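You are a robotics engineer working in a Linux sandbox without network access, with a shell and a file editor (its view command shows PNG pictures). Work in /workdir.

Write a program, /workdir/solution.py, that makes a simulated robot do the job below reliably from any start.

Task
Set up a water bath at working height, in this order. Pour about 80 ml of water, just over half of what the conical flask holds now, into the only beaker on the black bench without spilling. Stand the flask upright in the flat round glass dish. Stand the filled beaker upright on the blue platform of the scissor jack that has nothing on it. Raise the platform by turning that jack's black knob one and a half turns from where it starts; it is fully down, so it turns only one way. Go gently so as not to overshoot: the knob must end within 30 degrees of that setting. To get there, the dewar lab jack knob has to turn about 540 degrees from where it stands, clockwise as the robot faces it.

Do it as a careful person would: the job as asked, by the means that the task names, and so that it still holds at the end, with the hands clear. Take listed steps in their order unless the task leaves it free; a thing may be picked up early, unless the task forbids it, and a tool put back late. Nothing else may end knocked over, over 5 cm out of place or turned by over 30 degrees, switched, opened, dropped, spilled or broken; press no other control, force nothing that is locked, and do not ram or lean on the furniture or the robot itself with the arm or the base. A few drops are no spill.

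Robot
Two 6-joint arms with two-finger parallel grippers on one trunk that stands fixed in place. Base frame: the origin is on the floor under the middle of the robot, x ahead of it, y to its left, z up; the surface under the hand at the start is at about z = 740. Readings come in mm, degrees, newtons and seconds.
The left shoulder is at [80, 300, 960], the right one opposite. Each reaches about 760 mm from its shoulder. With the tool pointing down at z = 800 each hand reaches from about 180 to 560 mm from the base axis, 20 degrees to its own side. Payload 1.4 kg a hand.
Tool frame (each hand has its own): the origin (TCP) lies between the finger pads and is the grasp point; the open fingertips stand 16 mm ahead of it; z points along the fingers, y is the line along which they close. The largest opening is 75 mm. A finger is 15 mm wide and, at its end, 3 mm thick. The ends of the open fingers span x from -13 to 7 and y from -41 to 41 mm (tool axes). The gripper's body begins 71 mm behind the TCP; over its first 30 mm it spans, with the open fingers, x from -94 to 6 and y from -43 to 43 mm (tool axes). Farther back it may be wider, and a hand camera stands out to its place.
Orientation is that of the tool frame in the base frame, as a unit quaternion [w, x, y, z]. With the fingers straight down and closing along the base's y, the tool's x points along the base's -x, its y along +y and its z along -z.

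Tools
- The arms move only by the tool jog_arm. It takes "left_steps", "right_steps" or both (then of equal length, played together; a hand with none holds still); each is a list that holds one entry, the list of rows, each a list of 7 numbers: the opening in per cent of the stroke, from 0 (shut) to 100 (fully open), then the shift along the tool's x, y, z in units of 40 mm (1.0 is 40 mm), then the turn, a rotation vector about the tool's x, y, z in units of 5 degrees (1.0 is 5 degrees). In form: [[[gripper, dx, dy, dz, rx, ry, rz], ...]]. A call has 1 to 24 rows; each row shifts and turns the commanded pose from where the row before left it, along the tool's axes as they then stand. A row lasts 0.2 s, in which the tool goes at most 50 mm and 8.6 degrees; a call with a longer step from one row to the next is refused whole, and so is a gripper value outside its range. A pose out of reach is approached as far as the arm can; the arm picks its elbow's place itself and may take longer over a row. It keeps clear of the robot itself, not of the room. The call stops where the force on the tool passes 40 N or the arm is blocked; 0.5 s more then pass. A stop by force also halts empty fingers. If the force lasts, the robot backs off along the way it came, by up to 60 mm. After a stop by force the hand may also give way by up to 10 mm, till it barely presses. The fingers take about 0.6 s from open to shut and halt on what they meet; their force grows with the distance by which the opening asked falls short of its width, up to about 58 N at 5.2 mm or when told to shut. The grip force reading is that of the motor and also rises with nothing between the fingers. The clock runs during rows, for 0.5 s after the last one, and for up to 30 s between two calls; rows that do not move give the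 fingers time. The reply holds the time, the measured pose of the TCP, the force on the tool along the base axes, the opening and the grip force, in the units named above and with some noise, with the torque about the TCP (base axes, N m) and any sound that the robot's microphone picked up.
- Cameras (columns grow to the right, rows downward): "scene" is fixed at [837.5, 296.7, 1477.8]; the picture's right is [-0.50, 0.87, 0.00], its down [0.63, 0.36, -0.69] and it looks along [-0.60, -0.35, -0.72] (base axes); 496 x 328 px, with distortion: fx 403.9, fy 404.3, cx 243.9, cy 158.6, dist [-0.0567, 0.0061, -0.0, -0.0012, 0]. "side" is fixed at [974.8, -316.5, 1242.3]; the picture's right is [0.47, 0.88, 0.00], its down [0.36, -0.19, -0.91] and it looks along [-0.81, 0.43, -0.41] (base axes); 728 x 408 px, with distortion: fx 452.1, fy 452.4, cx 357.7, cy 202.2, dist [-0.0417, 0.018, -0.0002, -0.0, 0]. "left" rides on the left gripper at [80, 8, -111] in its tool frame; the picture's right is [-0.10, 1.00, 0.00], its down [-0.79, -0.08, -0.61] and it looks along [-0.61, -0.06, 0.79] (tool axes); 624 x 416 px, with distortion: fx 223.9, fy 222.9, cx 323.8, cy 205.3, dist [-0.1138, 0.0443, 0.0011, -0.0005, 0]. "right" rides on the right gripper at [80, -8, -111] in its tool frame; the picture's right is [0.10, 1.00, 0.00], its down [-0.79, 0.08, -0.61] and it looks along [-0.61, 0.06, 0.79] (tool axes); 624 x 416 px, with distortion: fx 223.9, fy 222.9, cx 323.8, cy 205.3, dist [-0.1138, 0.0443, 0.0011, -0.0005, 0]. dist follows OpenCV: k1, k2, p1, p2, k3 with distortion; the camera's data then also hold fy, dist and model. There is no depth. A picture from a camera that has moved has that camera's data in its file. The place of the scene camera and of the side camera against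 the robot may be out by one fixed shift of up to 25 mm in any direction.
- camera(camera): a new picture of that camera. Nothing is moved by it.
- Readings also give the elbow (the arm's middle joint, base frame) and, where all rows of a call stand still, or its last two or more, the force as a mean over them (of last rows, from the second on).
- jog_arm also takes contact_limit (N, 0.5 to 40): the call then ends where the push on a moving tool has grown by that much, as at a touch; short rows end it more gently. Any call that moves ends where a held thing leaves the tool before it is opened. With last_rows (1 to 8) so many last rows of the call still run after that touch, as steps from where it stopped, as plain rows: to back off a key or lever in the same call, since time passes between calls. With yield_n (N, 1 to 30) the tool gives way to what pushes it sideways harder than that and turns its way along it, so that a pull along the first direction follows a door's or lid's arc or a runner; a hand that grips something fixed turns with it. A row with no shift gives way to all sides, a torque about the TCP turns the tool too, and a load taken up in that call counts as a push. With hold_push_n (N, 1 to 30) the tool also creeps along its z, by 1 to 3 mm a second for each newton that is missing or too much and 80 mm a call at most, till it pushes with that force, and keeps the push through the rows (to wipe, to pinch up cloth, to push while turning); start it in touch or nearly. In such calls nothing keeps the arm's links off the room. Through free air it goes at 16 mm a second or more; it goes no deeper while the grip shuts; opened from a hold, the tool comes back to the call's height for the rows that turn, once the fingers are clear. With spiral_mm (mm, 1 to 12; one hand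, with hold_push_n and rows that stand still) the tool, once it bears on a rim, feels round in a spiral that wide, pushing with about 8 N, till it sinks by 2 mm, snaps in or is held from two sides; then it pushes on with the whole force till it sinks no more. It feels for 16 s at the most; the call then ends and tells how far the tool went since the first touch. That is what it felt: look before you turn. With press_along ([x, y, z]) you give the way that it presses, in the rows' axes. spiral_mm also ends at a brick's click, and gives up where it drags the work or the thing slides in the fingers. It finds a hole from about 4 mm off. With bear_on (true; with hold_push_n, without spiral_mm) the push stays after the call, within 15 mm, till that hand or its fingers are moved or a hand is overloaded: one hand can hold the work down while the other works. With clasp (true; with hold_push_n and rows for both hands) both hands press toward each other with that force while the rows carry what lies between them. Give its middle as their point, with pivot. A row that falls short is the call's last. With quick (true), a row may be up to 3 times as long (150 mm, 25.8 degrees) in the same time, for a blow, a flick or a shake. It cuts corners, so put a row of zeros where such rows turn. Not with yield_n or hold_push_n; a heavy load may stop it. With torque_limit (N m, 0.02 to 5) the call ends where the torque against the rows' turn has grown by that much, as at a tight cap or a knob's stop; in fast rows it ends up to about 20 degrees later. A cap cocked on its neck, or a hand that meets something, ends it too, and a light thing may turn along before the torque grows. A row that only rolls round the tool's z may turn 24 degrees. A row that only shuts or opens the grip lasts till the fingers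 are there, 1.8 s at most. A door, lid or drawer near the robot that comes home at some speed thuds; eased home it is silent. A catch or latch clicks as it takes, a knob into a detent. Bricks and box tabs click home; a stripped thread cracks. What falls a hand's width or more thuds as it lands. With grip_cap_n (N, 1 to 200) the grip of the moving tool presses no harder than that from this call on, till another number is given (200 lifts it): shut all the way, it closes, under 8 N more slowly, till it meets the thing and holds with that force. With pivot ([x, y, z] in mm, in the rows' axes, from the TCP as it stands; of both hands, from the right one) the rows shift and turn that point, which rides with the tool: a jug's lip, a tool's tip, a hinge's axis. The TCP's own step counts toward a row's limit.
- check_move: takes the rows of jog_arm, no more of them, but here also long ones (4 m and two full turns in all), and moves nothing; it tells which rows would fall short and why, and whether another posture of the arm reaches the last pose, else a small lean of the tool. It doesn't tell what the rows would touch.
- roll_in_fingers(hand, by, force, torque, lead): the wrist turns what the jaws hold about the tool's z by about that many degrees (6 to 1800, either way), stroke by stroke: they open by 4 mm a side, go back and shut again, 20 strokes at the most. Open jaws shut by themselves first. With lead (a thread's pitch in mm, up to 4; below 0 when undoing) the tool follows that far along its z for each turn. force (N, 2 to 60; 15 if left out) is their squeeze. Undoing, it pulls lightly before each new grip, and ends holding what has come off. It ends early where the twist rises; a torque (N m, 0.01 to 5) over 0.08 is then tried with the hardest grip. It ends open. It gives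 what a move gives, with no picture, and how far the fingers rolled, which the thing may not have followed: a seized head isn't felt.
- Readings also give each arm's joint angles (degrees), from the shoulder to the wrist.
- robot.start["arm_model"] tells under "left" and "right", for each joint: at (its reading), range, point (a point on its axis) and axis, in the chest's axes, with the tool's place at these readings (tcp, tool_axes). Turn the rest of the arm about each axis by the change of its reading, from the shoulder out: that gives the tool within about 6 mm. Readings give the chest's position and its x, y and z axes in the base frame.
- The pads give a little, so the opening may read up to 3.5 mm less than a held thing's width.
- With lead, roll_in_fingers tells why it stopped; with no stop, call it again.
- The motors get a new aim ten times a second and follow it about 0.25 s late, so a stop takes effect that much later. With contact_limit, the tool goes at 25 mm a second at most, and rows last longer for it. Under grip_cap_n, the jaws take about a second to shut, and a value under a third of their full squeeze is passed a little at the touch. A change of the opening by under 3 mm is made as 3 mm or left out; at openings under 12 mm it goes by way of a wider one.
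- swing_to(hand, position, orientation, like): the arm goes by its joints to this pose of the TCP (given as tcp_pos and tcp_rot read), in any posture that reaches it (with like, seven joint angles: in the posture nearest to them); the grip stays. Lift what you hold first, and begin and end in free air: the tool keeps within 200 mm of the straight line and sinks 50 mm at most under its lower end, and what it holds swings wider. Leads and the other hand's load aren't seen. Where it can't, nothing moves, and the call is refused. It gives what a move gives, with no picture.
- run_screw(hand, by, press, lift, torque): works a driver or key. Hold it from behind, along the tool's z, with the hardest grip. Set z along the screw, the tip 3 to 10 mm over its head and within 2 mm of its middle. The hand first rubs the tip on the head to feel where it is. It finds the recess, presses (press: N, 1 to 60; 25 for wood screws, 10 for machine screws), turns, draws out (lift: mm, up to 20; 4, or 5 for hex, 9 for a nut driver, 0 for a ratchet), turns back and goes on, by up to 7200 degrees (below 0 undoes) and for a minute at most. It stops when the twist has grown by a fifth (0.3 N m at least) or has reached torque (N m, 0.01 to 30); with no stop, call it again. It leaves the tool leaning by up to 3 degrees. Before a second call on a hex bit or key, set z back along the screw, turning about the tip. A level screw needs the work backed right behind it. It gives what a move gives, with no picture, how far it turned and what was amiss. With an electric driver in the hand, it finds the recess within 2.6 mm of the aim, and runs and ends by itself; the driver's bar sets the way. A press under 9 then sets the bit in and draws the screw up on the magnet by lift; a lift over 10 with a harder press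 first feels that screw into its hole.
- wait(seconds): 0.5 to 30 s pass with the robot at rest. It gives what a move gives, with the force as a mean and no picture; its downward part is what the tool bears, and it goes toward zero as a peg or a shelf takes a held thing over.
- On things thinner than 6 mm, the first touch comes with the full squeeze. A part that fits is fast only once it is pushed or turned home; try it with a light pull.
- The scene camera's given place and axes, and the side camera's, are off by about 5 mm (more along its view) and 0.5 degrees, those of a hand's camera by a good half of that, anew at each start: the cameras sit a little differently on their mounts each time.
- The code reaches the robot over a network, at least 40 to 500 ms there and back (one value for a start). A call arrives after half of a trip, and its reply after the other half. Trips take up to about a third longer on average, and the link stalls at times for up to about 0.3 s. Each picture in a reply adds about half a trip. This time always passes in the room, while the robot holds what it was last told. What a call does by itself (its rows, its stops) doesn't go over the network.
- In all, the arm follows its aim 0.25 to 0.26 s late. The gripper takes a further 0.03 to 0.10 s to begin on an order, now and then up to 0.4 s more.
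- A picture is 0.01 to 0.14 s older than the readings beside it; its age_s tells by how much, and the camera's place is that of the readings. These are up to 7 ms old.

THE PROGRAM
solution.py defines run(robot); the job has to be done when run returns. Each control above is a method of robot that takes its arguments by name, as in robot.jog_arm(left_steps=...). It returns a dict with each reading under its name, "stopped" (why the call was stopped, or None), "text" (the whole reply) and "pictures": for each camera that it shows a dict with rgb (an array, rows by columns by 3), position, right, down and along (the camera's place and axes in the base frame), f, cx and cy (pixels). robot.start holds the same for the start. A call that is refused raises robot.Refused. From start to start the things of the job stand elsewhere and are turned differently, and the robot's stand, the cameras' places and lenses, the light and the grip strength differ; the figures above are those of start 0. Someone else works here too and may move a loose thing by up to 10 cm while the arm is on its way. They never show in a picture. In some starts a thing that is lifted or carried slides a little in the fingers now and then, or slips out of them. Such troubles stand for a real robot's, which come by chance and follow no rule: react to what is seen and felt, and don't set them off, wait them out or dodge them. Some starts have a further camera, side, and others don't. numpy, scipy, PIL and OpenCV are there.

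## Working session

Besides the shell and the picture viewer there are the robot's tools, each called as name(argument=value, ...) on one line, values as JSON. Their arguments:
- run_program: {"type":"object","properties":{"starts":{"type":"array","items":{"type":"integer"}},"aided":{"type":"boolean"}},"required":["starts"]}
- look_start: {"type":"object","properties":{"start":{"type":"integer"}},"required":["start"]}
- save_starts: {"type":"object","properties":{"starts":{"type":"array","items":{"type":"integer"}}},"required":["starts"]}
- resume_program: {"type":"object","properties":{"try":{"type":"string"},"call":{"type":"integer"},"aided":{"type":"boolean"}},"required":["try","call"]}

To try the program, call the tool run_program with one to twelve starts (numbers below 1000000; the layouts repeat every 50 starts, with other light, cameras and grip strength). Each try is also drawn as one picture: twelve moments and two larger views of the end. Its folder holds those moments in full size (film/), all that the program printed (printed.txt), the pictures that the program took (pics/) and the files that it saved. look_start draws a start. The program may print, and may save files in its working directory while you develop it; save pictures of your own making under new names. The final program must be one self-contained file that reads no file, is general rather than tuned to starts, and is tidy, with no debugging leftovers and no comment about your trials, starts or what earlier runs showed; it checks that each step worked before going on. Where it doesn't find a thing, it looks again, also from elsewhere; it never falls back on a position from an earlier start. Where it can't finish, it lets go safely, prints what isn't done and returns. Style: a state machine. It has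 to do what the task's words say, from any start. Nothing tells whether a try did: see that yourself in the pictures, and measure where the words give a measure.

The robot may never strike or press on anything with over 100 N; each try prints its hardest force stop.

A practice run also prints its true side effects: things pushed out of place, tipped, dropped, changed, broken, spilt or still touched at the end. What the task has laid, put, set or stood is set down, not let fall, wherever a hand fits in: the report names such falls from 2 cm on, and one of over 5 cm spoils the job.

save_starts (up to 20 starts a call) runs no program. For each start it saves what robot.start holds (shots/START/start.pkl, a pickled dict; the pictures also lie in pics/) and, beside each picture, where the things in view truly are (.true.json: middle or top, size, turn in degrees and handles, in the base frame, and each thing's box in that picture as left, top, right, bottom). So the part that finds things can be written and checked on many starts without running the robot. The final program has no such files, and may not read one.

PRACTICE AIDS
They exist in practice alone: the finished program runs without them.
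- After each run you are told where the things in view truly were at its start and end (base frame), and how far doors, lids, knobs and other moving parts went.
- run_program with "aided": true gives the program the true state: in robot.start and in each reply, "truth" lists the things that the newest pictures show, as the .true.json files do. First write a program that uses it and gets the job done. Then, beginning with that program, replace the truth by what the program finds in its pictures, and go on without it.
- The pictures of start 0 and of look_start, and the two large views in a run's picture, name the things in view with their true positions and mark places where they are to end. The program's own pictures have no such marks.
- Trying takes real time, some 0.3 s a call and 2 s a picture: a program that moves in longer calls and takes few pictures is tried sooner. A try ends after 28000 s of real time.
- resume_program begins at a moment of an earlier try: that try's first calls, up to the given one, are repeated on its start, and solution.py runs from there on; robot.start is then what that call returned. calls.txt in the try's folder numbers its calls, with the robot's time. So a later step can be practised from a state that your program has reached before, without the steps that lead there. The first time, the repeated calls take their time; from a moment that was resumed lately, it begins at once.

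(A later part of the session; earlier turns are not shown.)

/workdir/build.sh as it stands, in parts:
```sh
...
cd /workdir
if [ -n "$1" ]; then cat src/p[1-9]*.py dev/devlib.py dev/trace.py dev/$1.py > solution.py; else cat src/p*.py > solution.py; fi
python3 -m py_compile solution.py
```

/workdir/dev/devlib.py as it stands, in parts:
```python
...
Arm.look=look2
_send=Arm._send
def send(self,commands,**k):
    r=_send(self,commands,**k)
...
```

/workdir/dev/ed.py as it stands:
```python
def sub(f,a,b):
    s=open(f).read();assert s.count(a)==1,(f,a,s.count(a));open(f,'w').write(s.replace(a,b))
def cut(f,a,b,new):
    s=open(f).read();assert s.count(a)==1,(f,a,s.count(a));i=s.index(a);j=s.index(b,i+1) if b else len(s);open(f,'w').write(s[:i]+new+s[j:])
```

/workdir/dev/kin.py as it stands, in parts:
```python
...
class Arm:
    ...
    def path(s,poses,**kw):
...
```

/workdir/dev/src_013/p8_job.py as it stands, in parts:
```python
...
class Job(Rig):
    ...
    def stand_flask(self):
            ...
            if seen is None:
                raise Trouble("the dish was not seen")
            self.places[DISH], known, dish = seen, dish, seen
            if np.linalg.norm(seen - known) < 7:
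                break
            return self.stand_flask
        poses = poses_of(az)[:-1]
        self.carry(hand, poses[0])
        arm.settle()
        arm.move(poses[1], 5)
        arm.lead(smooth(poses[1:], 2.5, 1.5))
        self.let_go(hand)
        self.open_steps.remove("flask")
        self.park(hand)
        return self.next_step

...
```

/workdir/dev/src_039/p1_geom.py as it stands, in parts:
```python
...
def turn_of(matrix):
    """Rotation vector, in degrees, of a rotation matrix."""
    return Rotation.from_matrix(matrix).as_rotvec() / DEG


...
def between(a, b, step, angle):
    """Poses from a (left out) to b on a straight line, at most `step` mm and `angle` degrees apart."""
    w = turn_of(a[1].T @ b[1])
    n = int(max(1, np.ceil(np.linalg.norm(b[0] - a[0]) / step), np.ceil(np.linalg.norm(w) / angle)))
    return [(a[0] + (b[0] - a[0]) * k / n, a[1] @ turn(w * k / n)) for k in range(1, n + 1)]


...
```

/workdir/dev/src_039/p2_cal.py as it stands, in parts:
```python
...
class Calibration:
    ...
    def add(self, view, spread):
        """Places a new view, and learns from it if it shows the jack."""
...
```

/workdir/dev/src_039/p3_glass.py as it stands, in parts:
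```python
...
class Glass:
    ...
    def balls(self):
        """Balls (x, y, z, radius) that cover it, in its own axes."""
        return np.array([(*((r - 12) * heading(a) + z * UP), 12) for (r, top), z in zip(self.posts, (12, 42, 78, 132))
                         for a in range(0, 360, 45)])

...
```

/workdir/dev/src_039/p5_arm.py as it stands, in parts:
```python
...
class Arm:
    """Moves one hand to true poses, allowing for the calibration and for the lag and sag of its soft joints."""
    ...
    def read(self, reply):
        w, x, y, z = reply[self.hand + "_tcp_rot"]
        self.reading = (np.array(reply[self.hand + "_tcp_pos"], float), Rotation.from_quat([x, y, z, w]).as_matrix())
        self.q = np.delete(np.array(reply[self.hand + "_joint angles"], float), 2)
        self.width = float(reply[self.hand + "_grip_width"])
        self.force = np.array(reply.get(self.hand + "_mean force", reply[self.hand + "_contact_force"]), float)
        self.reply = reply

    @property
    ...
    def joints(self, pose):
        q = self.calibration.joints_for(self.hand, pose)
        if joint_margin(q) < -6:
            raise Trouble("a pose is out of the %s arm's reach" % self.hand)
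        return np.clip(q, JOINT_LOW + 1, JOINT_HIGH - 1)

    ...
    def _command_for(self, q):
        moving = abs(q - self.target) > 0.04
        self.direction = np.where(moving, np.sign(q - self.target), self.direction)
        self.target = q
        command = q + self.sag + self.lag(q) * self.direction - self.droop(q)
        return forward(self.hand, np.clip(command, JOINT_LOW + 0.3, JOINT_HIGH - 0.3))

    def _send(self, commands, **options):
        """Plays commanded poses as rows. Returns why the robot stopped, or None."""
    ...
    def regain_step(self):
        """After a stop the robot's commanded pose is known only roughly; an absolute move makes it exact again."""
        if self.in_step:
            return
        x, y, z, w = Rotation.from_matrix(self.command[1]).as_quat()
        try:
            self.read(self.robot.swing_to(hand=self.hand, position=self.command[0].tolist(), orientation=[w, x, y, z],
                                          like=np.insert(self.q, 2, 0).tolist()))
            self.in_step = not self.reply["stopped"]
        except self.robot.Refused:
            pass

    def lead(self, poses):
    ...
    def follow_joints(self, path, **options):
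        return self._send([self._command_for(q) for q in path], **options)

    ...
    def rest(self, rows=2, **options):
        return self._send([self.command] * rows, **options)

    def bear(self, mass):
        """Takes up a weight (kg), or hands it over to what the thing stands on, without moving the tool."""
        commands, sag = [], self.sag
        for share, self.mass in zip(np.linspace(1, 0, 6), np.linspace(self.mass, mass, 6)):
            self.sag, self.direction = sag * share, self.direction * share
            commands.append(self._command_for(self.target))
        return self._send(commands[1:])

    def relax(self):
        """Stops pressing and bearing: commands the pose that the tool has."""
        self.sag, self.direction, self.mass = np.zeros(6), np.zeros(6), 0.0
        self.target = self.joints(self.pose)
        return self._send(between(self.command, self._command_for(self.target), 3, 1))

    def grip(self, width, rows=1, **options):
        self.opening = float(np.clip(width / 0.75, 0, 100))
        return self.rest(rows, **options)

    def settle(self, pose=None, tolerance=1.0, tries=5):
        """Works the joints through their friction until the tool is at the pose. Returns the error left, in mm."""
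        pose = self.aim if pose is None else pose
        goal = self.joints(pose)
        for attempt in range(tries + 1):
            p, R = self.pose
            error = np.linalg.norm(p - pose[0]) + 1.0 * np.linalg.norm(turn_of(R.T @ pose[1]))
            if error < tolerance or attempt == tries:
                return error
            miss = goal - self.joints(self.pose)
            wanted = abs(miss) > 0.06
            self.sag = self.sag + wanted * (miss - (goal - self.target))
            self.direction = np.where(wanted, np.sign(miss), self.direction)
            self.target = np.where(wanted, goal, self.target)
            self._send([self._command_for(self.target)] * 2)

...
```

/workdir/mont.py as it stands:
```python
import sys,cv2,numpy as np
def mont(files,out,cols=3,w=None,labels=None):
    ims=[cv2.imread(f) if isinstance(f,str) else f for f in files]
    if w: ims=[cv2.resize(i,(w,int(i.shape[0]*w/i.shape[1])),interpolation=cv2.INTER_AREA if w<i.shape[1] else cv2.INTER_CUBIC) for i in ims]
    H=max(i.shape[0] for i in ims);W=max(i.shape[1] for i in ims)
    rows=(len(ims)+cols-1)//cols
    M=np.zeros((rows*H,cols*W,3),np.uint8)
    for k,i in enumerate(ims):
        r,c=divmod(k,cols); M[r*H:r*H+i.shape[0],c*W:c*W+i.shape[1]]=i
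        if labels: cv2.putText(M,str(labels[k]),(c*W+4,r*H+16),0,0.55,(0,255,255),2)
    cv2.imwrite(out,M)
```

```bash
cd /workdir; cat src/p2_cal.py
```

```text
# ---------------------------------------------------------------- pictures

class View:
    """A picture with its camera model. `p` and `R` are the best estimate of where the camera stood."""

    def __init__(self, name, picture):
        self.name = name
        self.rgb = np.asarray(picture["rgb"])
        u, _, v = np.linalg.svd(np.array([picture["right"], picture["down"], picture["along"]], float).T)
        self.p, self.R = np.array(picture["position"], float), u @ v
        self.given = (self.p, self.R)
        self.f = np.array([picture["f"], picture.get("fy", picture["f"])], float)
        self.centre = np.array([picture["cx"], picture["cy"]], float)
        self.dist = np.array(picture.get("dist", np.zeros(5)), float)
        self.free = np.ones(self.rgb.shape[:2], bool)
        self.joints, self.slack, self.jack_marks = None, np.zeros(6), None
        self.layers = {}

    def shifted(self, x):
        other = copy.copy(self)
        other.p, other.R = self.p + x[:3], turn(x[3:]) @ self.R
        return other

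    def distortion(self, x, y):
        k1, k2, p1, p2, k3 = self.dist
        r2 = np.minimum(x * x + y * y, 9.0)
        return (1 + r2 * (k1 + r2 * (k2 + r2 * k3)),
                2 * p1 * x * y + p2 * (r2 + 2 * x * x), p1 * (r2 + 2 * y * y) + 2 * p2 * x * y)

    def project(self, points):
        c = (np.asarray(points, float) - self.p) @ self.R
        z = np.maximum(c[..., 2], 1e-3)
        x, y = np.clip(c[..., 0] / z, -9, 9), np.clip(c[..., 1] / z, -9, 9)
        g, dx, dy = self.distortion(x, y)
        return np.stack([x * g + dx, y * g + dy], -1) * self.f + self.centre

    def local_rays(self, uv):
        t = (np.asarray(uv, float) - self.centre) / self.f
        x, y = t[..., 0], t[..., 1]
        for _ in range(20):
            g, dx, dy = self.distortion(x, y)
            x, y = (x + (t[..., 0] - dx) / g) / 2, (y + (t[..., 1] - dy) / g) / 2
        return unit(np.stack([x, y, np.ones_like(x)], -1))

    def shows(self, uv):
        """Which of these pixels lie in the picture and are not masked."""
        h, w = self.free.shape
        inside = (uv[..., 0] > 2) & (uv[..., 0] < w - 3) & (uv[..., 1] > 2) & (uv[..., 1] < h - 3)
        return inside & self.free[np.clip(uv[..., 1], 0, h - 1).astype(int), np.clip(uv[..., 0], 0, w - 1).astype(int)]

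    def hide(self, pixels):
        """Masks the convex hull of these pixels."""
        mask = np.zeros(self.free.shape, np.uint8)
        cv2.fillConvexPoly(mask, cv2.convexHull(np.clip(pixels, -2000, 2000).astype(np.int32)), 1)
        self.free = self.free & (cv2.dilate(mask, np.ones((9, 9), np.uint8)) == 0)

    def hide_hand(self, opening):
        """Masks the fingers and the gripper's body, drawn from their outline in the tool's axes."""
        local = copy.copy(self)
        local.p, local.R = CAMERA_PLACE[self.name], CAMERA_AXES[self.name]
        g = opening / 2
        parts = [[(x, s * y, z) for x, y, z in ((8, g, 17), (-14, g, 17), (8, g + 4, 17), (8, g, -70),
                                               (8, g + 31, -56), (8, g + 31, -70), (-45, g, -56), (-45, g + 31, -56))]
                 for s in (1, -1)]
        parts.append([(x, y, z) for x in (-60, -5) for y in (-50, 50) for z in (-60, -130)])
        for part in parts:
            corners = np.array(part, float)
            mix = np.linspace(0, 1, 7)[:, None, None, None]
            self.hide(local.project((corners[:, None] * mix + corners[None] * (1 - mix)).reshape(-1, 3)))

    def layer(self, name):
        if name not in self.layers:
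            rgb = cv2.GaussianBlur(self.rgb.astype(np.float32), (0, 0), 0.7)
            self.layers.update(blue=rgb[..., 2], blueness=rgb[..., 2] - rgb[..., 0],
                               paint=((rgb[..., 2] - rgb[..., 0] > 0.36 * rgb[..., 2] + 4)
                                      & (rgb[..., 2] - rgb[..., 1] > 0.17 * rgb[..., 2] + 2)).astype(np.float32),
                               grey=np.sqrt(rgb.mean(2) + 8))
        return self.layers[name]

    def grain(self, blur):
        """Per pixel, as complex numbers of size 1 where distinct: the lines' doubled direction, and the way to the light."""
        if blur not in self.layers:
            grey = self.layer("grey")
            slope = cv2.Scharr(grey, -1, 1, 0) + 1j * cv2.Scharr(grey, -1, 0, 1)
            energy = ndimage.gaussian_filter(abs(slope) ** 2, blur)
            energy += 4 * np.percentile(energy[self.free], 25) + 1e-3
            self.layers[blur] = (ndimage.gaussian_filter(-slope ** 2, blur) / energy,
                                 ndimage.gaussian_filter(slope, blur) / np.sqrt(energy))
        return self.layers[blur]


def sample(image, uv):
    return ndimage.map_coordinates(image, [uv[..., 1], uv[..., 0]], order=1, mode="nearest")


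def plan_grid(centre, half, cell, z):
    """Points of a level square at height z; rows run along x and columns along y."""
    s = np.arange(-half, half + cell / 2, cell)
    x, y = np.meshgrid(centre[0] + s, centre[1] + s, indexing="ij")
    return np.stack([x, y, np.full_like(x, z)], -1)


# ---------------------------------------------------------------- the jack, and the arms' calibration against it

PLATE_HALF = np.array([91.5, 98.4])
PLATE_TOP, FOOT_TOP = BENCH + 56, BENCH + 3.5


class Jack:
    """The jack's place. Its own x points from the knob into the jack, its y to the left, and z is the base's."""

    def __init__(self, x, y, yaw):
        self.origin, self.yaw, self.R = np.array([x, y, 0.0]), yaw, rot_z(yaw)

    def to_base(self, points):
        return np.asarray(points, float) @ self.R.T + self.origin

    def to_own(self, points):
        return (np.asarray(points, float) - self.origin) @ self.R

    def edges(self, eye):
        """Ends of the four edges of the platform and the four of the foot, as their outline is seen from `eye`."""
        corners = np.array([[-1, -1], [1, -1], [1, 1], [-1, 1]]) * PLATE_HALF
        outward = np.array([[0, -1], [1, 0], [0, 1], [-1, 0]])
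        near = ((self.to_own(eye)[:2] - corners) * outward).sum(1) > 0
        z = np.r_[PLATE_TOP - 1.0 * near, np.where(near, BENCH, FOOT_TOP)]
        ends = [self.to_base(np.c_[np.tile(c, (2, 1)), z]) for c in (corners, np.roll(corners, -1, 0))]
        return ends[0], ends[1], np.c_[np.tile(outward, (2, 1)), np.zeros(8)] @ self.R.T

    def covers(self, eye, points, z, margin):
        """Whether the sight lines to these points cross the plate at height z."""
        hit = eye + (points - eye) * ((z - eye[2]) / (points[:, 2] - eye[2]))[:, None]
        return (abs(self.to_own(hit)[:, :2]) < PLATE_HALF + margin).all(1)

    def marks(self, view, reach, count=32):
        """Finds the plates' edges within `reach` pixels of where they are expected: (edge numbers, rays)."""
        a, b, outward = self.edges(view.p)
        edge = np.repeat(np.arange(8), count)
        points = a[edge] + (b - a)[edge] * np.tile(np.linspace(0.04, 0.96, count), 8)[:, None]
        margin = 3 + reach
        backed = (edge < 4) & self.covers(view.p, points, FOOT_TOP, margin)
        good = ~((edge >= 4) & self.covers(view.p, points, PLATE_TOP, margin)) & ~(backed & (reach > 4))
        uv = view.project(points)
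        along = view.project(points + unit(b - a)[edge]) - uv
        normal = unit(np.c_[-along[:, 1], along[:, 0]] + 1e-9)
        normal *= -np.sign(((view.project(points + outward[edge]) - uv) * normal).sum(1))[:, None]
        steps = np.arange(-reach, reach + 0.01, 0.25)
        line = uv[:, None] + normal[:, None] * steps[:, None]
        rise = sample(view.layer("blueness"), line + normal[:, None]) - sample(view.layer("blueness"), line - normal[:, None])
        best = rise.argmax(1)
        found = line[np.arange(len(edge)), best]
        good &= (rise.max(1) > 7) & (best > 0) & (best < len(steps) - 1) & view.shows(found)
        good &= sample(view.layer("paint"), found + 3 * normal) > 0.5
        return edge[good], view.local_rays(found[good])

    def misfit(self, view, marks):
        """Distances in pixels between found marks and the edges."""
        a, b, _ = self.edges(view.p)
        return (marks[1] @ view.R.T * unit(np.cross(a - view.p, b - view.p))[marks[0]]).sum(1) * view.f[0]


def find_platform(views, centre, half):
    """Best match of the platform's rectangle to the blue paint in these views: (Jack, share that is blue)."""
    cell = 4.0
    grid = plan_grid(centre, half, cell, PLATE_TOP)
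    blue, seen = np.zeros(grid.shape[:2], np.float32), np.zeros(grid.shape[:2], np.float32)
    for view in views:
        uv = view.project(grid)
        shown, paint = view.shows(uv), sample(view.layer("paint"), uv)
        weight = shown * (1.0 if view.name in SIDE else 0.2 + 0.5 * paint)
        blue += weight * paint
        seen += weight
    vote = ((2 * blue - seen) / (seen + 0.3)).astype(np.float32)
    offsets = plan_grid((0, 0), 160, cell, 0)
    best = (-np.inf,)
    for yaw in np.arange(-88.0, 90, 2):
        beyond = (abs(offsets @ rot_z(yaw))[..., :2] - PLATE_HALF).max(-1)
        inside = (beyond < 0).astype(np.float32)
        score = cv2.filter2D(vote, -1, inside - ((beyond >= 0) & (beyond < 16)), borderType=cv2.BORDER_CONSTANT)
        i = np.unravel_index(score.argmax(), score.shape)
        if score[i] > best[0]:
            best = (score[i], i, yaw, inside)
    _, i, yaw, inside = best
    share = cv2.filter2D((vote > 0).astype(np.float32), -1, inside / inside.sum(), borderType=cv2.BORDER_CONSTANT)[i]
    return Jack(grid[i][0], grid[i][1], yaw), float(share)


class Calibration:
    """Where the hands and their cameras truly are, fitted to the jack's edges in all pictures so far.

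    Per arm: six joint offsets, a shift and turn of its root, and a shift and turn of the camera on its mount.
    Each picture has a little slack of its own on top of that.
    """

    SPREAD = np.r_[0.7, 0.7, 0.7, 2.2, 2.2, 2.2, 5, 3, 2, 0.3, 0.4, 0.3, 2, 2, 2, 0.3, 0.3, 0.3]
    SLACK = np.r_[0.7, 0.7, 0.7, 0.13, 0.13, 0.13]

    def __init__(self, jack=None):
        self.errors = {hand: np.zeros(18) for hand in SIDE}
        self.jack, self.views = jack, []

    def merit(self):
        """How many marks in all its views the fit explains."""
        return sum((abs(self.jack.misfit(view, view.jack_marks)) < 1).sum() for view in self.views)

    def true_chain(self, hand, q, e=None):
        """The arm's points and the tool's axes at these joint readings, with its errors as fitted or as given."""
        e = self.errors[hand] if e is None else e
        (points, R), tilt = chain(hand, q + e[:6]), turn(e[9:12])
        return arm_root(hand) + e[6:9] + (points - arm_root(hand)) @ tilt.T, tilt @ R

    def true_pose(self, hand, q, e=None):
        points, R = self.true_chain(hand, q, e)
        return points[-1], R

    def joints_for(self, hand, pose):
        """The joint readings at which the tool truly has this pose, or None."""
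        e = self.errors[hand]
        tilt = turn(e[9:12])
        q = inverse(hand, (arm_root(hand) + tilt.T @ (pose[0] - arm_root(hand) - e[6:9]), tilt.T @ pose[1]))
        return None if q is None else q - e[:6]

    def camera_pose(self, view, e):
        p0, R0 = forward(view.name, view.joints)
        p, R = self.true_pose(view.name, view.joints, e)
        return p + R @ (R0.T @ (view.given[0] - p0) + e[12:15]), R @ turn(e[15:18]) @ R0.T @ view.given[1]

    def place(self, view):
        p, R = self.camera_pose(view, self.errors[view.name])
        view.p, view.R = p + view.slack[:3], turn(view.slack[3:]) @ R

    def lock_on(self, view, jack, spread):
        """Aligns one view by itself with the jack, from several first guesses; keeps the marks if they fit."""
        best = (0, None)
        guesses = [(0, 0, 0)] + ([] if spread < 1 else [(3, 0, 0), (-3, 0, 0), (0, 3, 0), (0, -3, 0)])
        prior = spread * np.r_[6, 6, 6, 3, 3, 3]
        for guess in guesses:
            x = np.r_[0, 0, 0, view.R @ np.array(guess, float)]
            for reach in (r for r in (24, 12, 6, 3, 2.5) if r <= 24 * spread):
                marks = jack.marks(view.shifted(x), reach)
                if len(marks[0]) < 20:
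                    break
                x = least_squares(lambda y: np.r_[jack.misfit(view.shifted(y), marks), y / prior], x,
                                  loss="soft_l1" if reach > 20 else "cauchy", f_scale=reach / 5, max_nfev=12).x
            else:
                close = abs(jack.misfit(view.shifted(x), marks)) < 1.0
                merit = close.sum() - 2 * np.sum((x / prior) ** 2)
                if merit > best[0] and (np.bincount(marks[0][close] % 4, minlength=4) >= 6).sum() >= 2:
                    best = (merit, (marks[0][close], marks[1][close]))
        view.jack_marks = best[1] if best[0] >= 25 else None
        return view.jack_marks is not None

    def add(self, view, spread):
        """Places a new view, and learns from it if it shows the jack."""
        self.place(view)
        if self.jack is not None and self.lock_on(view, self.jack, spread):
            kept = copy.copy(view)
            kept.rgb, kept.free, kept.layers = None, None, {}
            self.views.append(kept)
            self.solve()
            view.p, view.R, view.slack = kept.p, kept.R, kept.slack

    def solve(self, rounds=4):
        first = {"left": 3, "right": 21}
        for _ in range(rounds):
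            n = 39 + 6 * len(self.views)
            weight = 1 / np.r_[1e3, 1e3, 1e3, self.SPREAD, self.SPREAD, np.tile(self.SLACK, len(self.views))] ** 2
            state = np.concatenate([np.zeros(3), self.errors["left"], self.errors["right"]] + [v.slack for v in self.views])
            for k, view in enumerate(self.views):
                weight[39 + 6 * k:45 + 6 * k] /= 1 + np.sum((view.slack / self.SLACK) ** 2) / 15
            normal, pull = np.diag(weight), -weight * state
            for k, view in enumerate(self.views):
                e, jack = self.errors[view.name], self.jack
                r = jack.misfit(view, view.jack_marks)
                by_pose = np.array([jack.misfit(view.shifted(d), view.jack_marks) - r for d in np.eye(6) * 0.01]).T / 0.01
                by_jack = np.array([Jack(*(np.r_[jack.origin[:2], jack.yaw] + d)).misfit(view, view.jack_marks) - r
                                    for d in np.eye(3) * 0.01]).T / 0.01
                if "sensitivity" not in view.layers:
                    p0, R0 = self.camera_pose(view, e)
                    view.layers["sensitivity"] = np.array([np.r_[p - p0, turn_of(R @ R0.T)] for p, R in (
                        self.camera_pose(view, e + d) for d in np.eye(18) * 0.01)]).T / 0.01
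                J = np.zeros((len(r), n))
                J[:, :3], J[:, 39 + 6 * k:45 + 6 * k] = by_jack, by_pose
                J[:, first[view.name]:first[view.name] + 18] = by_pose @ view.layers["sensitivity"]
                w = 1 / 0.6 ** 2 / (1 + (r / max(0.6, 1.5 * np.median(abs(r)))) ** 2)
                normal += J.T @ (J * w[:, None])
                pull -= J.T @ (r * w)
            step = np.linalg.solve(normal, pull)
            self.jack = Jack(*(np.r_[self.jack.origin[:2], self.jack.yaw] + step[:3]))
            for hand, i in first.items():
                self.errors[hand] = self.errors[hand] + step[i:i + 18]
            for k, view in enumerate(self.views):
                view.slack = view.slack + step[39 + 6 * k:45 + 6 * k]
                self.place(view)
```

```bash
cd /workdir; for s in 129 119 124 125 126 128; do echo $s; grep " ML " runs/039_start$s/trace.txt | awk '{printf "%s:%s@%s/%s ", $1,int($3+.5), $7,$9}'; echo; done; grep -v "FIT\|lobes\|KNOB" runs/039_start124/trace.txt | sed -n '/check_flask/,$p' | cut -c1-200 | head -60
```

```text
129
139:0@71.8/71 144:0@73.7/73 149:0@75.5/75 154:0@77.1/77 158:0@79.3/79 163:0@80.9/80 168:0@82.4/82 173:24@85.0/84 177:48@86.4/86 183:60@87.2/87 183:49@87.2/87 190:62@88.4/88 190:61@88.4/88 196:68@88.7/88 196:68@88.7/88 203:71@89.4/89 203:71@89.4/89 209:73@89.8/89 209:71@89.8/89 215:76@90.1/89 215:74@90.1/89 222:81@90.9/90 222:85@90.9/90 231:90@84.1/84 231:90@84.1/84 231:90@84.1/84 
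119
194:0@71.7/69 198:0@73.3/70 203:0@75.4/72 208:0@77.0/74 213:0@79.0/76 218:0@80.8/77 223:0@82.6/79 228:0@84.2/81 233:18@86.5/83 238:30@87.6/84 243:44@88.9/85 247:54@90.4/87 254:72@91.1/88 254:71@91.1/88 260:76@91.7/88 260:77@91.7/88 267:72@91.7/88 267:72@91.7/88 273:80@92.1/89 273:80@92.1/89 283:77@85.7/82 283:76@85.7/82 283:76@85.7/82 
124
131:0@71.7/68 136:0@73.3/70 140:0@75.5/72 145:0@77.2/74 149:0@78.7/75 154:0@80.6/77 158:0@82.4/79 163:0@84.5/81 168:14@86.3/83 172:24@87.4/84 176:33@88.3/85 181:38@89.8/86 185:65@91.7/88 191:71@91.9/88 191:57@91.9/88 197:76@92.7/89 197:61@92.7/89 203:64@93.3/89 203:64@93.3/89 209:75@93.8/90 209:77@93.8/90 215:74@94.2/90 215:74@94.2/90 221:78@94.2/91 221:78@94.2/91 231:82@87.8/84 231:82@87.8/84 231:82@87.8/84 
125
124:0@71.4/71 128:0@73.3/73 132:0@75.2/75 137:0@76.7/76 141:0@78.7/78 145:0@80.5/80 150:0@82.4/82 154:22@84.2/83 158:36@85.6/85 162:46@86.7/86 168:61@88.1/87 168:49@88.1/87 174:65@89.5/89 174:66@89.5/89 180:69@89.5/89 180:69@89.5/89 185:73@90.1/89 185:73@90.1/89 191:76@90.7/90 191:77@90.7/90 196:79@91.1/90 196:82@91.1/90 205:82@83.9/83 205:82@83.9/83 205:82@83.9/83 
126
188:0@71.6/67 193:0@73.3/68 197:0@75.2/70 202:0@77.2/72 207:0@78.9/74 211:0@80.6/75 216:0@82.5/77 220:0@84.3/79 225:0@86.2/81 229:14@87.7/82 234:24@89.0/84 238:36@90.8/85 242:51@91.8/86 248:66@92.8/87 248:67@92.8/87 254:73@93.7/88 254:75@93.7/88 260:71@93.7/88 260:71@93.7/88 266:77@94.1/89 266:78@94.1/89 275:78@87.6/81 275:78@87.6/81 275:78@87.6/81 
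128
161:0@72.2/71 165:0@74.0/73 169:0@75.4/74 172:0@77.5/76 176:0@79.4/78 180:0@80.9/79 184:0@83.0/81 188:17@84.8/83 192:32@86.1/84 195:27@87.3/85 199:39@88.8/87 202:56@90.0/88 207:75@91.1/89 207:80@91.1/89 216:75@84.2/82 216:75@84.2/82 216:75@84.2/82 224:75@91.2/89 224:75@91.2/89 228:73@91.8/89 228:73@91.8/89 233:79@91.8/90 233:78@91.8/90 242:78@85.8/83 242:78@85.8/83 242:78@85.8/83 
359 stand_flask [] -> check_flask 
367 LEAN m 1.11 [ 370.62 -258.87  751.5 ] [0. 0. 0.] true 0
370 check_flask [] -> step_done 
    375 spot ['beaker'] -> [326.96 131.19 740.  ] 
  375 locate ['beaker', 'left'] -> [326.96 131.19 740.  ] 
      381 spot ['beaker'] -> [325.71 132.69 740.  ] 
    400 check_grip !! Trouble('the beaker has slid in the fingers')
  400 take !! Trouble('the beaker has slid in the fingers')
400 stand_beaker !! Trouble('the beaker has slid in the fingers')
        406 touch_down ['left'] -> 742.2915872843579 
      406 lower ['left'] -> True 
      412 let_go ['left'] -> None [('conical', [360.0, -256.0, 824.0], 0), ('lab bea', [321.0, 128.0, 787.0], 0), ('petri d', [360.0, -256.0, 747.0], 0)]
    412 stand ['left'] -> None 
  412 free_hand ['left'] -> None 
  413 free_hand ['right'] -> None 
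  446 survey [] -> None {'dish': [370.6, -258.9, 740.0], 'flask': [370.6, -258.9, 751.5], 'beaker': [330.6, 127.3, 740.0]}
446 recover [] -> next_step 
    452 spot ['beaker'] -> [329.36 127.56 740.  ] 
  452 locate ['beaker', 'left'] -> [329.36 127.56 740.  ] 
      458 spot ['beaker'] -> [327.61 129.31 740.  ] 
    476 check_grip ['left'] ->  [(69.3, np.float64(34.9))]
  476 take ['left', 'beaker', 35] -> None [(69.3, np.float64(34.9))]
      493 touch_down ['left'] -> 795.2499299122582 
    493 lower ['left'] -> True 
    499 let_go ['left'] -> None [('conical', [360.0, -256.0, 824.0], 0), ('lab bea', [485.0, 50.0, 843.0], 0), ('petri d', [360.0, -256.0, 747.0], 0)]
  499 stand ['left'] -> None 
499 stand_beaker [] -> check_beaker 
  503 spot ['beaker'] -> [492.94  47.82 796.  ] 
503 check_beaker [] -> step_done 
  507 plan_strokes [] -> ('left', 1, np.float64(37.5), np.float64(2.5)) 
1023 turn_knob [] -> step_done 
1028 withdraw [] -> None 
```

```bash
cd /workdir; cat src/p*.py > /tmp/all.py; python3 - <<'EOF'
import re,collections,ast
s=open('/tmp/all.py').read()
c=collections.Counter(re.findall(r'[A-Za-z_]\w*',s))
t=ast.parse(s)
for n in ast.walk(t):
    if isinstance(n,(ast.FunctionDef,ast.ClassDef)) and c[n.name]<2: print('unused def',n.name)
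    if isinstance(n,ast.Name) and isinstance(n.ctx,ast.Store) and c[n.id]<2: print('unused name',n.id)
st={n.attr for n in ast.walk(t) if isinstance(n,ast.Attribute) and isinstance(n.ctx,ast.Store)}
ld={n.attr for n in ast.walk(t) if isinstance(n,ast.Attribute) and isinstance(n.ctx,ast.Load)}
print('attrs never read',st-ld)
for f in ast.walk(t):
    if isinstance(f,ast.FunctionDef):
        L={n.id for n in ast.walk(f) if isinstance(n,ast.Name) and isinstance(n.ctx,ast.Load)}
        S={n.id for n in ast.walk(f) if isinstance(n,ast.Name) and isinstance(n.ctx,ast.Store)}|{a.arg for a in f.args.args}
        if S-L-{'_','self'}: print(f.name,S-L-{'_','self'})
print(max(len(l) for l in s.split('\n')), len(s.split('\n')))
EOF
grep -n "options\b" /tmp/all.py | grep -n "\*\*" ; grep -n "settle(" /tmp/all.py; grep -n "\.bear(\|\.rest(\|\.grip(" /tmp/all.py
```

```text
attrs never read {'force'}
balls {'top'}
134 1891
1:711:    def _send(self, commands, **options):
2:721:            self.read(self.robot.jog_arm(**{self.hand + "_steps": steps}, **options))
3:747:    def follow_joints(self, path, **options):
4:748:        return self._send([self._command_for(q) for q in path], **options)
5:754:    def rest(self, rows=2, **options):
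6:755:        return self._send([self.command] * rows, **options)
7:771:    def grip(self, width, rows=1, **options):
8:773:        return self.rest(rows, **options)
775:    def settle(self, pose=None, tolerance=1.0, tries=5):
1285:                arm.settle(tolerance=2, tries=2)
1287:                arm.settle(tolerance=2, tries=2)
1380:            arm.settle(tolerance=2.5, tries=3)
1714:        arm.settle(tolerance=3, tries=2)
1792:        arm.settle(tolerance=2, tries=2)
773:        return self.rest(rows, **options)
801:        self.rest(2)
1025:            arm.grip(75)
1295:        arm.grip(75)
1297:        arm.grip(0, rows=2)
1305:        arm.bear(mass)
1406:        arm.grip(75, rows=2)
1412:        arm.rest(2)
1418:            arm.bear(0.0)
1420:            arm.grip(34 if self.at_the_knob(hand) else 75, rows=2)
1638:        self.arms[hand].grip(34)
1846:        arm.rest(2)
1876:        arm.grip(0, rows=2)
1885:        arm.grip(34, rows=2)
```

```bash
cd /workdir; cat > dev/mv.py <<'EOF'
import pickle,glob,numpy as np,sys,os
exec(open('/workdir/dev/load.py').read())
seen=set()
for d in sorted(sum([glob.glob('/workdir/runs/%s_start*'%r) for r in sys.argv[1:]],[])):
    if not os.path.exists(d+'/log.pkl'): continue
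    D=pickle.load(open(d+'/log.pkl','rb'))
    if isinstance(D,list): continue
    first={};out=[];held=set()
    R=sorted([(r['t'],r['truth'],r.get('tag'),r.get('grasp')) for r in D['q']],key=lambda x:x[0])
    for t,T,tag,g in R:
        if 'take' in (tag or '') and g is not None: held.add('lab beaker' if ('arrange' in tag or 'beaker' in tag) else 'conical flask')
        if 'seat' in (tag or ''): held.add('petri dish')
        for x in T or []:
            n=x['name']
            if n in('conical flask','lab beaker','petri dish','dewar lab jack top') and n not in held:
                p=np.array(x.get('centre',x.get('top')))[:2]
                first.setdefault(n,p)
                if np.linalg.norm(p-first[n])>15: out.append((n,round(t),round(np.linalg.norm(p-first[n])),tag));held.add(n)
    s=d.split('start')[1]
    print(d[14:],out) if out else seen.add(s)
print(len(seen),sorted(map(int,seen)))
EOF
python3 dev/mv.py '01[0-9]' '02[0-9]' '03[0-9]' 2>&1 | cut -c1-170
```

```text
010_start0 [('lab beaker', 65, 61, 'beaker')]
010_start47 [('petri dish', 85, 89, 'dish')]
010_start9 [('lab beaker', 71, 60, 'beaker')]
011_start2 [('conical flask', 118, 439, 'pour/carry'), ('lab beaker', 130, 43, 'pour'), ('petri dish', 274, 21, 'stand_flask')]
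012_start2 [('petri dish', 304, 15, 'stand_flask')]
013_start0 [('petri dish', 262, 27, 'stand_flask')]
013_start1 [('lab beaker', 87, 97, 'pour'), ('petri dish', 313, 29, 'stand_flask')]
013_start2 [('lab beaker', 74, 39, 'arrange/locate'), ('petri dish', 299, 30, 'stand_flask')]
017_start6 [('petri dish', 97, 81, 'carry')]
017_start9 [('petri dish', 192, 16, '')]
020_start2 [('lab beaker', 294, 204, 'carry')]
020_start6 [('lab beaker', 66, 67, 'arrange/locate')]
022_start27 [('lab beaker', 70, 81, 'arrange/take/close_in')]
033_start112 [('lab beaker', 94, 95, 'pour')]
034_start114 [('lab beaker', 95, 90, 'pour')]
034_start117 [('lab beaker', 86, 43, 'arrange/locate')]
035_start123 [('lab beaker', 67, 44, 'arrange/locate')]
036_start127 [('lab beaker', 50, 40, 'prepare/survey')]
37 [0, 1, 2, 3, 4, 5, 6, 9, 13, 15, 19, 20, 27, 31, 33, 102, 105, 108, 110, 111, 113, 114, 115, 116, 118, 119, 120, 121, 122, 124, 125, 126, 127, 128, 129, 131, 137]
```

```bash
cd /workdir; cat > /tmp/ed2.py <<'EOF'
import sys; sys.path.insert(0,'/workdir/dev')
from ed import *
f='src/p5_arm.py'
sub(f,"def _send(self, commands, **options):","def _send(self, commands):")
sub(f,'steps}, **options))','steps}))')
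sub(f,"""    def follow_joints(self, path, **options):
        return self._send([self._command_for(q) for q in path], **options)""","""    def follow_joints(self, path):
        return self._send([self._command_for(q) for q in path])""")
sub(f,"""    def rest(self, rows=2, **options):
        return self._send([self.command] * rows, **options)""","""    def rest(self):
        self._send([self.command] * 2)""")
sub(f,"""    def grip(self, width, rows=1, **options):
        self.opening = float(np.clip(width / 0.75, 0, 100))
        return self.rest(rows, **options)""","""    def grip(self, width):
        self.opening = float(np.clip(width / 0.75, 0, 100))
        self.rest()""")
sub(f,"        return self._send(commands[1:])","        self._send(commands[1:])")
sub(f,"        return self._send(between(self.command, self._command_for(self.target), 3, 1))","        self._send(between(self.command, self._command_for(self.target), 3, 1))")
cut(f,"    def settle(self","            miss = goal",'''    def settle(self, tolerance=2.0, tries=2):
        """Works the joints through their friction until the tool is at its aim, within so many mm and degrees."""
        pose = self.aim
        goal = self.joints(pose)
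        for _ in range(tries):
            p, R = self.pose
            if np.linalg.norm(p - pose[0]) + np.linalg.norm(turn_of(R.T @ pose[1])) < tolerance:
                return
''')
sub(f,"""        self.force = np.array(reply.get(self.hand + "_mean force", reply[self.hand + "_contact_force"]), float)
        self.reply = reply
""","")
sub(f,"""            self.read(self.robot.jog_arm(**{self.hand + "_steps": steps}))
            stop = self.reply["stopped"] or ("out of reach" if "hand out of reach" in self.reply["text"] else None)
""","""            reply = self.robot.jog_arm(**{self.hand + "_steps": steps})
            self.read(reply)
            stop = reply["stopped"] or ("out of reach" if "hand out of reach" in reply["text"] else None)
""")
sub(f,"""            self.read(self.robot.swing_to(hand=self.hand, position=self.command[0].tolist(), orientation=[w, x, y, z],
                                          like=np.insert(self.q, 2, 0).tolist()))
            self.in_step = not self.reply["stopped"]
        except self.robot.Refused:
            pass
""","""            reply = self.robot.swing_to(hand=self.hand, position=self.command[0].tolist(), orientation=[w, x, y, z],
                                        like=np.insert(self.q, 2, 0).tolist())
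        except self.robot.Refused:
            return
        self.read(reply)
        self.in_step = not reply["stopped"]
""")
import re,glob
for f in glob.glob('src/p*.py'):
    s=open(f).read()
    s=s.replace(', rows=2)',')').replace('.rest(2)','.rest()').replace('settle(tolerance=2, tries=2)','settle()').replace('settle(tolerance=3, tries=2)','settle(tolerance=3)')
    open(f,'w').write(s)
sub('src/p3_glass.py',"for (r, top), z in zip(self.posts","for (r, _), z in zip(self.posts")
s=open('src/p1_geom.py').read()
open('src/p1_geom.py','w').write('''"""Sets up a water bath: pours 80 ml into the beaker, stands the flask in the dish and the beaker on the jack,
and raises the jack by one and a half turns of its knob.

Both arms are first calibrated against the edges of the jack's platform, and all else is found with the hand cameras.
Lengths are in mm and angles in degrees; a pose is a pair of a position and a matrix of axes, in the base frame.
"""

'''+s)
f='dev/devlib.py'
sub(f,"_send=Arm._send\n","_read0=Arm.read\ndef read0(self,reply):\n    _read0(self,reply);self.reply=reply;self.force=np.array(reply.get(self.hand+'_mean force',reply[self.hand+'_contact_force']),float)\nArm.read=read0\n_send=Arm._send\n")
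EOF
python3 /tmp/ed2.py; diff -r dev/src_039 src | grep '^[<>]' | grep -c .; sed -n '/def regain_step/,/def glance/p' src/p5_arm.py; OMP_NUM_THREADS=1 python3 dev/dry.py 'range(50)' | cut -c1-200; ./build.sh log
```

```text
80
    def regain_step(self):
        """After a stop the robot's commanded pose is known only roughly; an absolute move makes it exact again."""
        if self.in_step:
            return
        x, y, z, w = Rotation.from_matrix(self.command[1]).as_quat()
        try:
            reply = self.robot.swing_to(hand=self.hand, position=self.command[0].tolist(), orientation=[w, x, y, z],
                                        like=np.insert(self.q, 2, 0).tolist())
        except self.robot.Refused:
            return
        self.read(reply)
        self.in_step = not reply["stopped"]

    def lead(self, poses):
        """One row for each true pose."""
        stop = self.follow_joints([self.joints(pose) for pose in poses])
        if stop:
            raise Trouble("the %s arm was stopped: %s" % (self.hand, stop))

    def follow_joints(self, path):
        return self._send([self._command_for(q) for q in path])

    def move(self, pose, step=20.0, angle=5.0):
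        """Straight line to a true pose."""
        self.lead(smooth([self.aim, pose], step, angle))

    def rest(self):
        self._send([self.command] * 2)

    def bear(self, mass):
        """Takes up a weight (kg), or hands it over to what the thing stands on, without moving the tool."""
        commands, sag = [], self.sag
        for share, self.mass in zip(np.linspace(1, 0, 6), np.linspace(self.mass, mass, 6)):
            self.sag, self.direction = sag * share, self.direction * share
            commands.append(self._command_for(self.target))
        self._send(commands[1:])

    def relax(self):
        """Stops pressing and bearing: commands the pose that the tool has."""
        self.sag, self.direction, self.mass = np.zeros(6), np.zeros(6), 0.0
        self.target = self.joints(self.pose)
        self._send(between(self.command, self._command_for(self.target), 3, 1))

    def grip(self, width):
        self.opening = float(np.clip(width / 0.75, 0, 100))
        self.rest()

    def settle(self, tolerance=2.0, tries=2):
        """Works the joints through their friction until the tool is at its aim, within so many mm and degrees."""
        pose = self.aim
        goal = self.joints(pose)
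        for _ in range(tries):
            p, R = self.pose
            if np.linalg.norm(p - pose[0]) + np.linalg.norm(turn_of(R.T @ pose[1])) < tolerance:
                return
            miss = goal - self.joints(self.pose)
            wanted = abs(miss) > 0.06
            self.sag = self.sag + wanted * (miss - (goal - self.target))
            self.direction = np.where(wanted, np.sign(miss), self.direction)
            self.target = np.where(wanted, goal, self.target)
            self._send([self._command_for(self.target)] * 2)

    def glance(self):
ok 50 of 50 moved ['0', '3', '8', '13', '15', '19', '20', '23', '26', '27', '28', '31', '32', '33', '35', '46', '49'] knob views [28, 28, 28, 28, 28, 28, 28, 28, 28, 28, 28, 28, 28, 28, 28, 28, 28, 28
```

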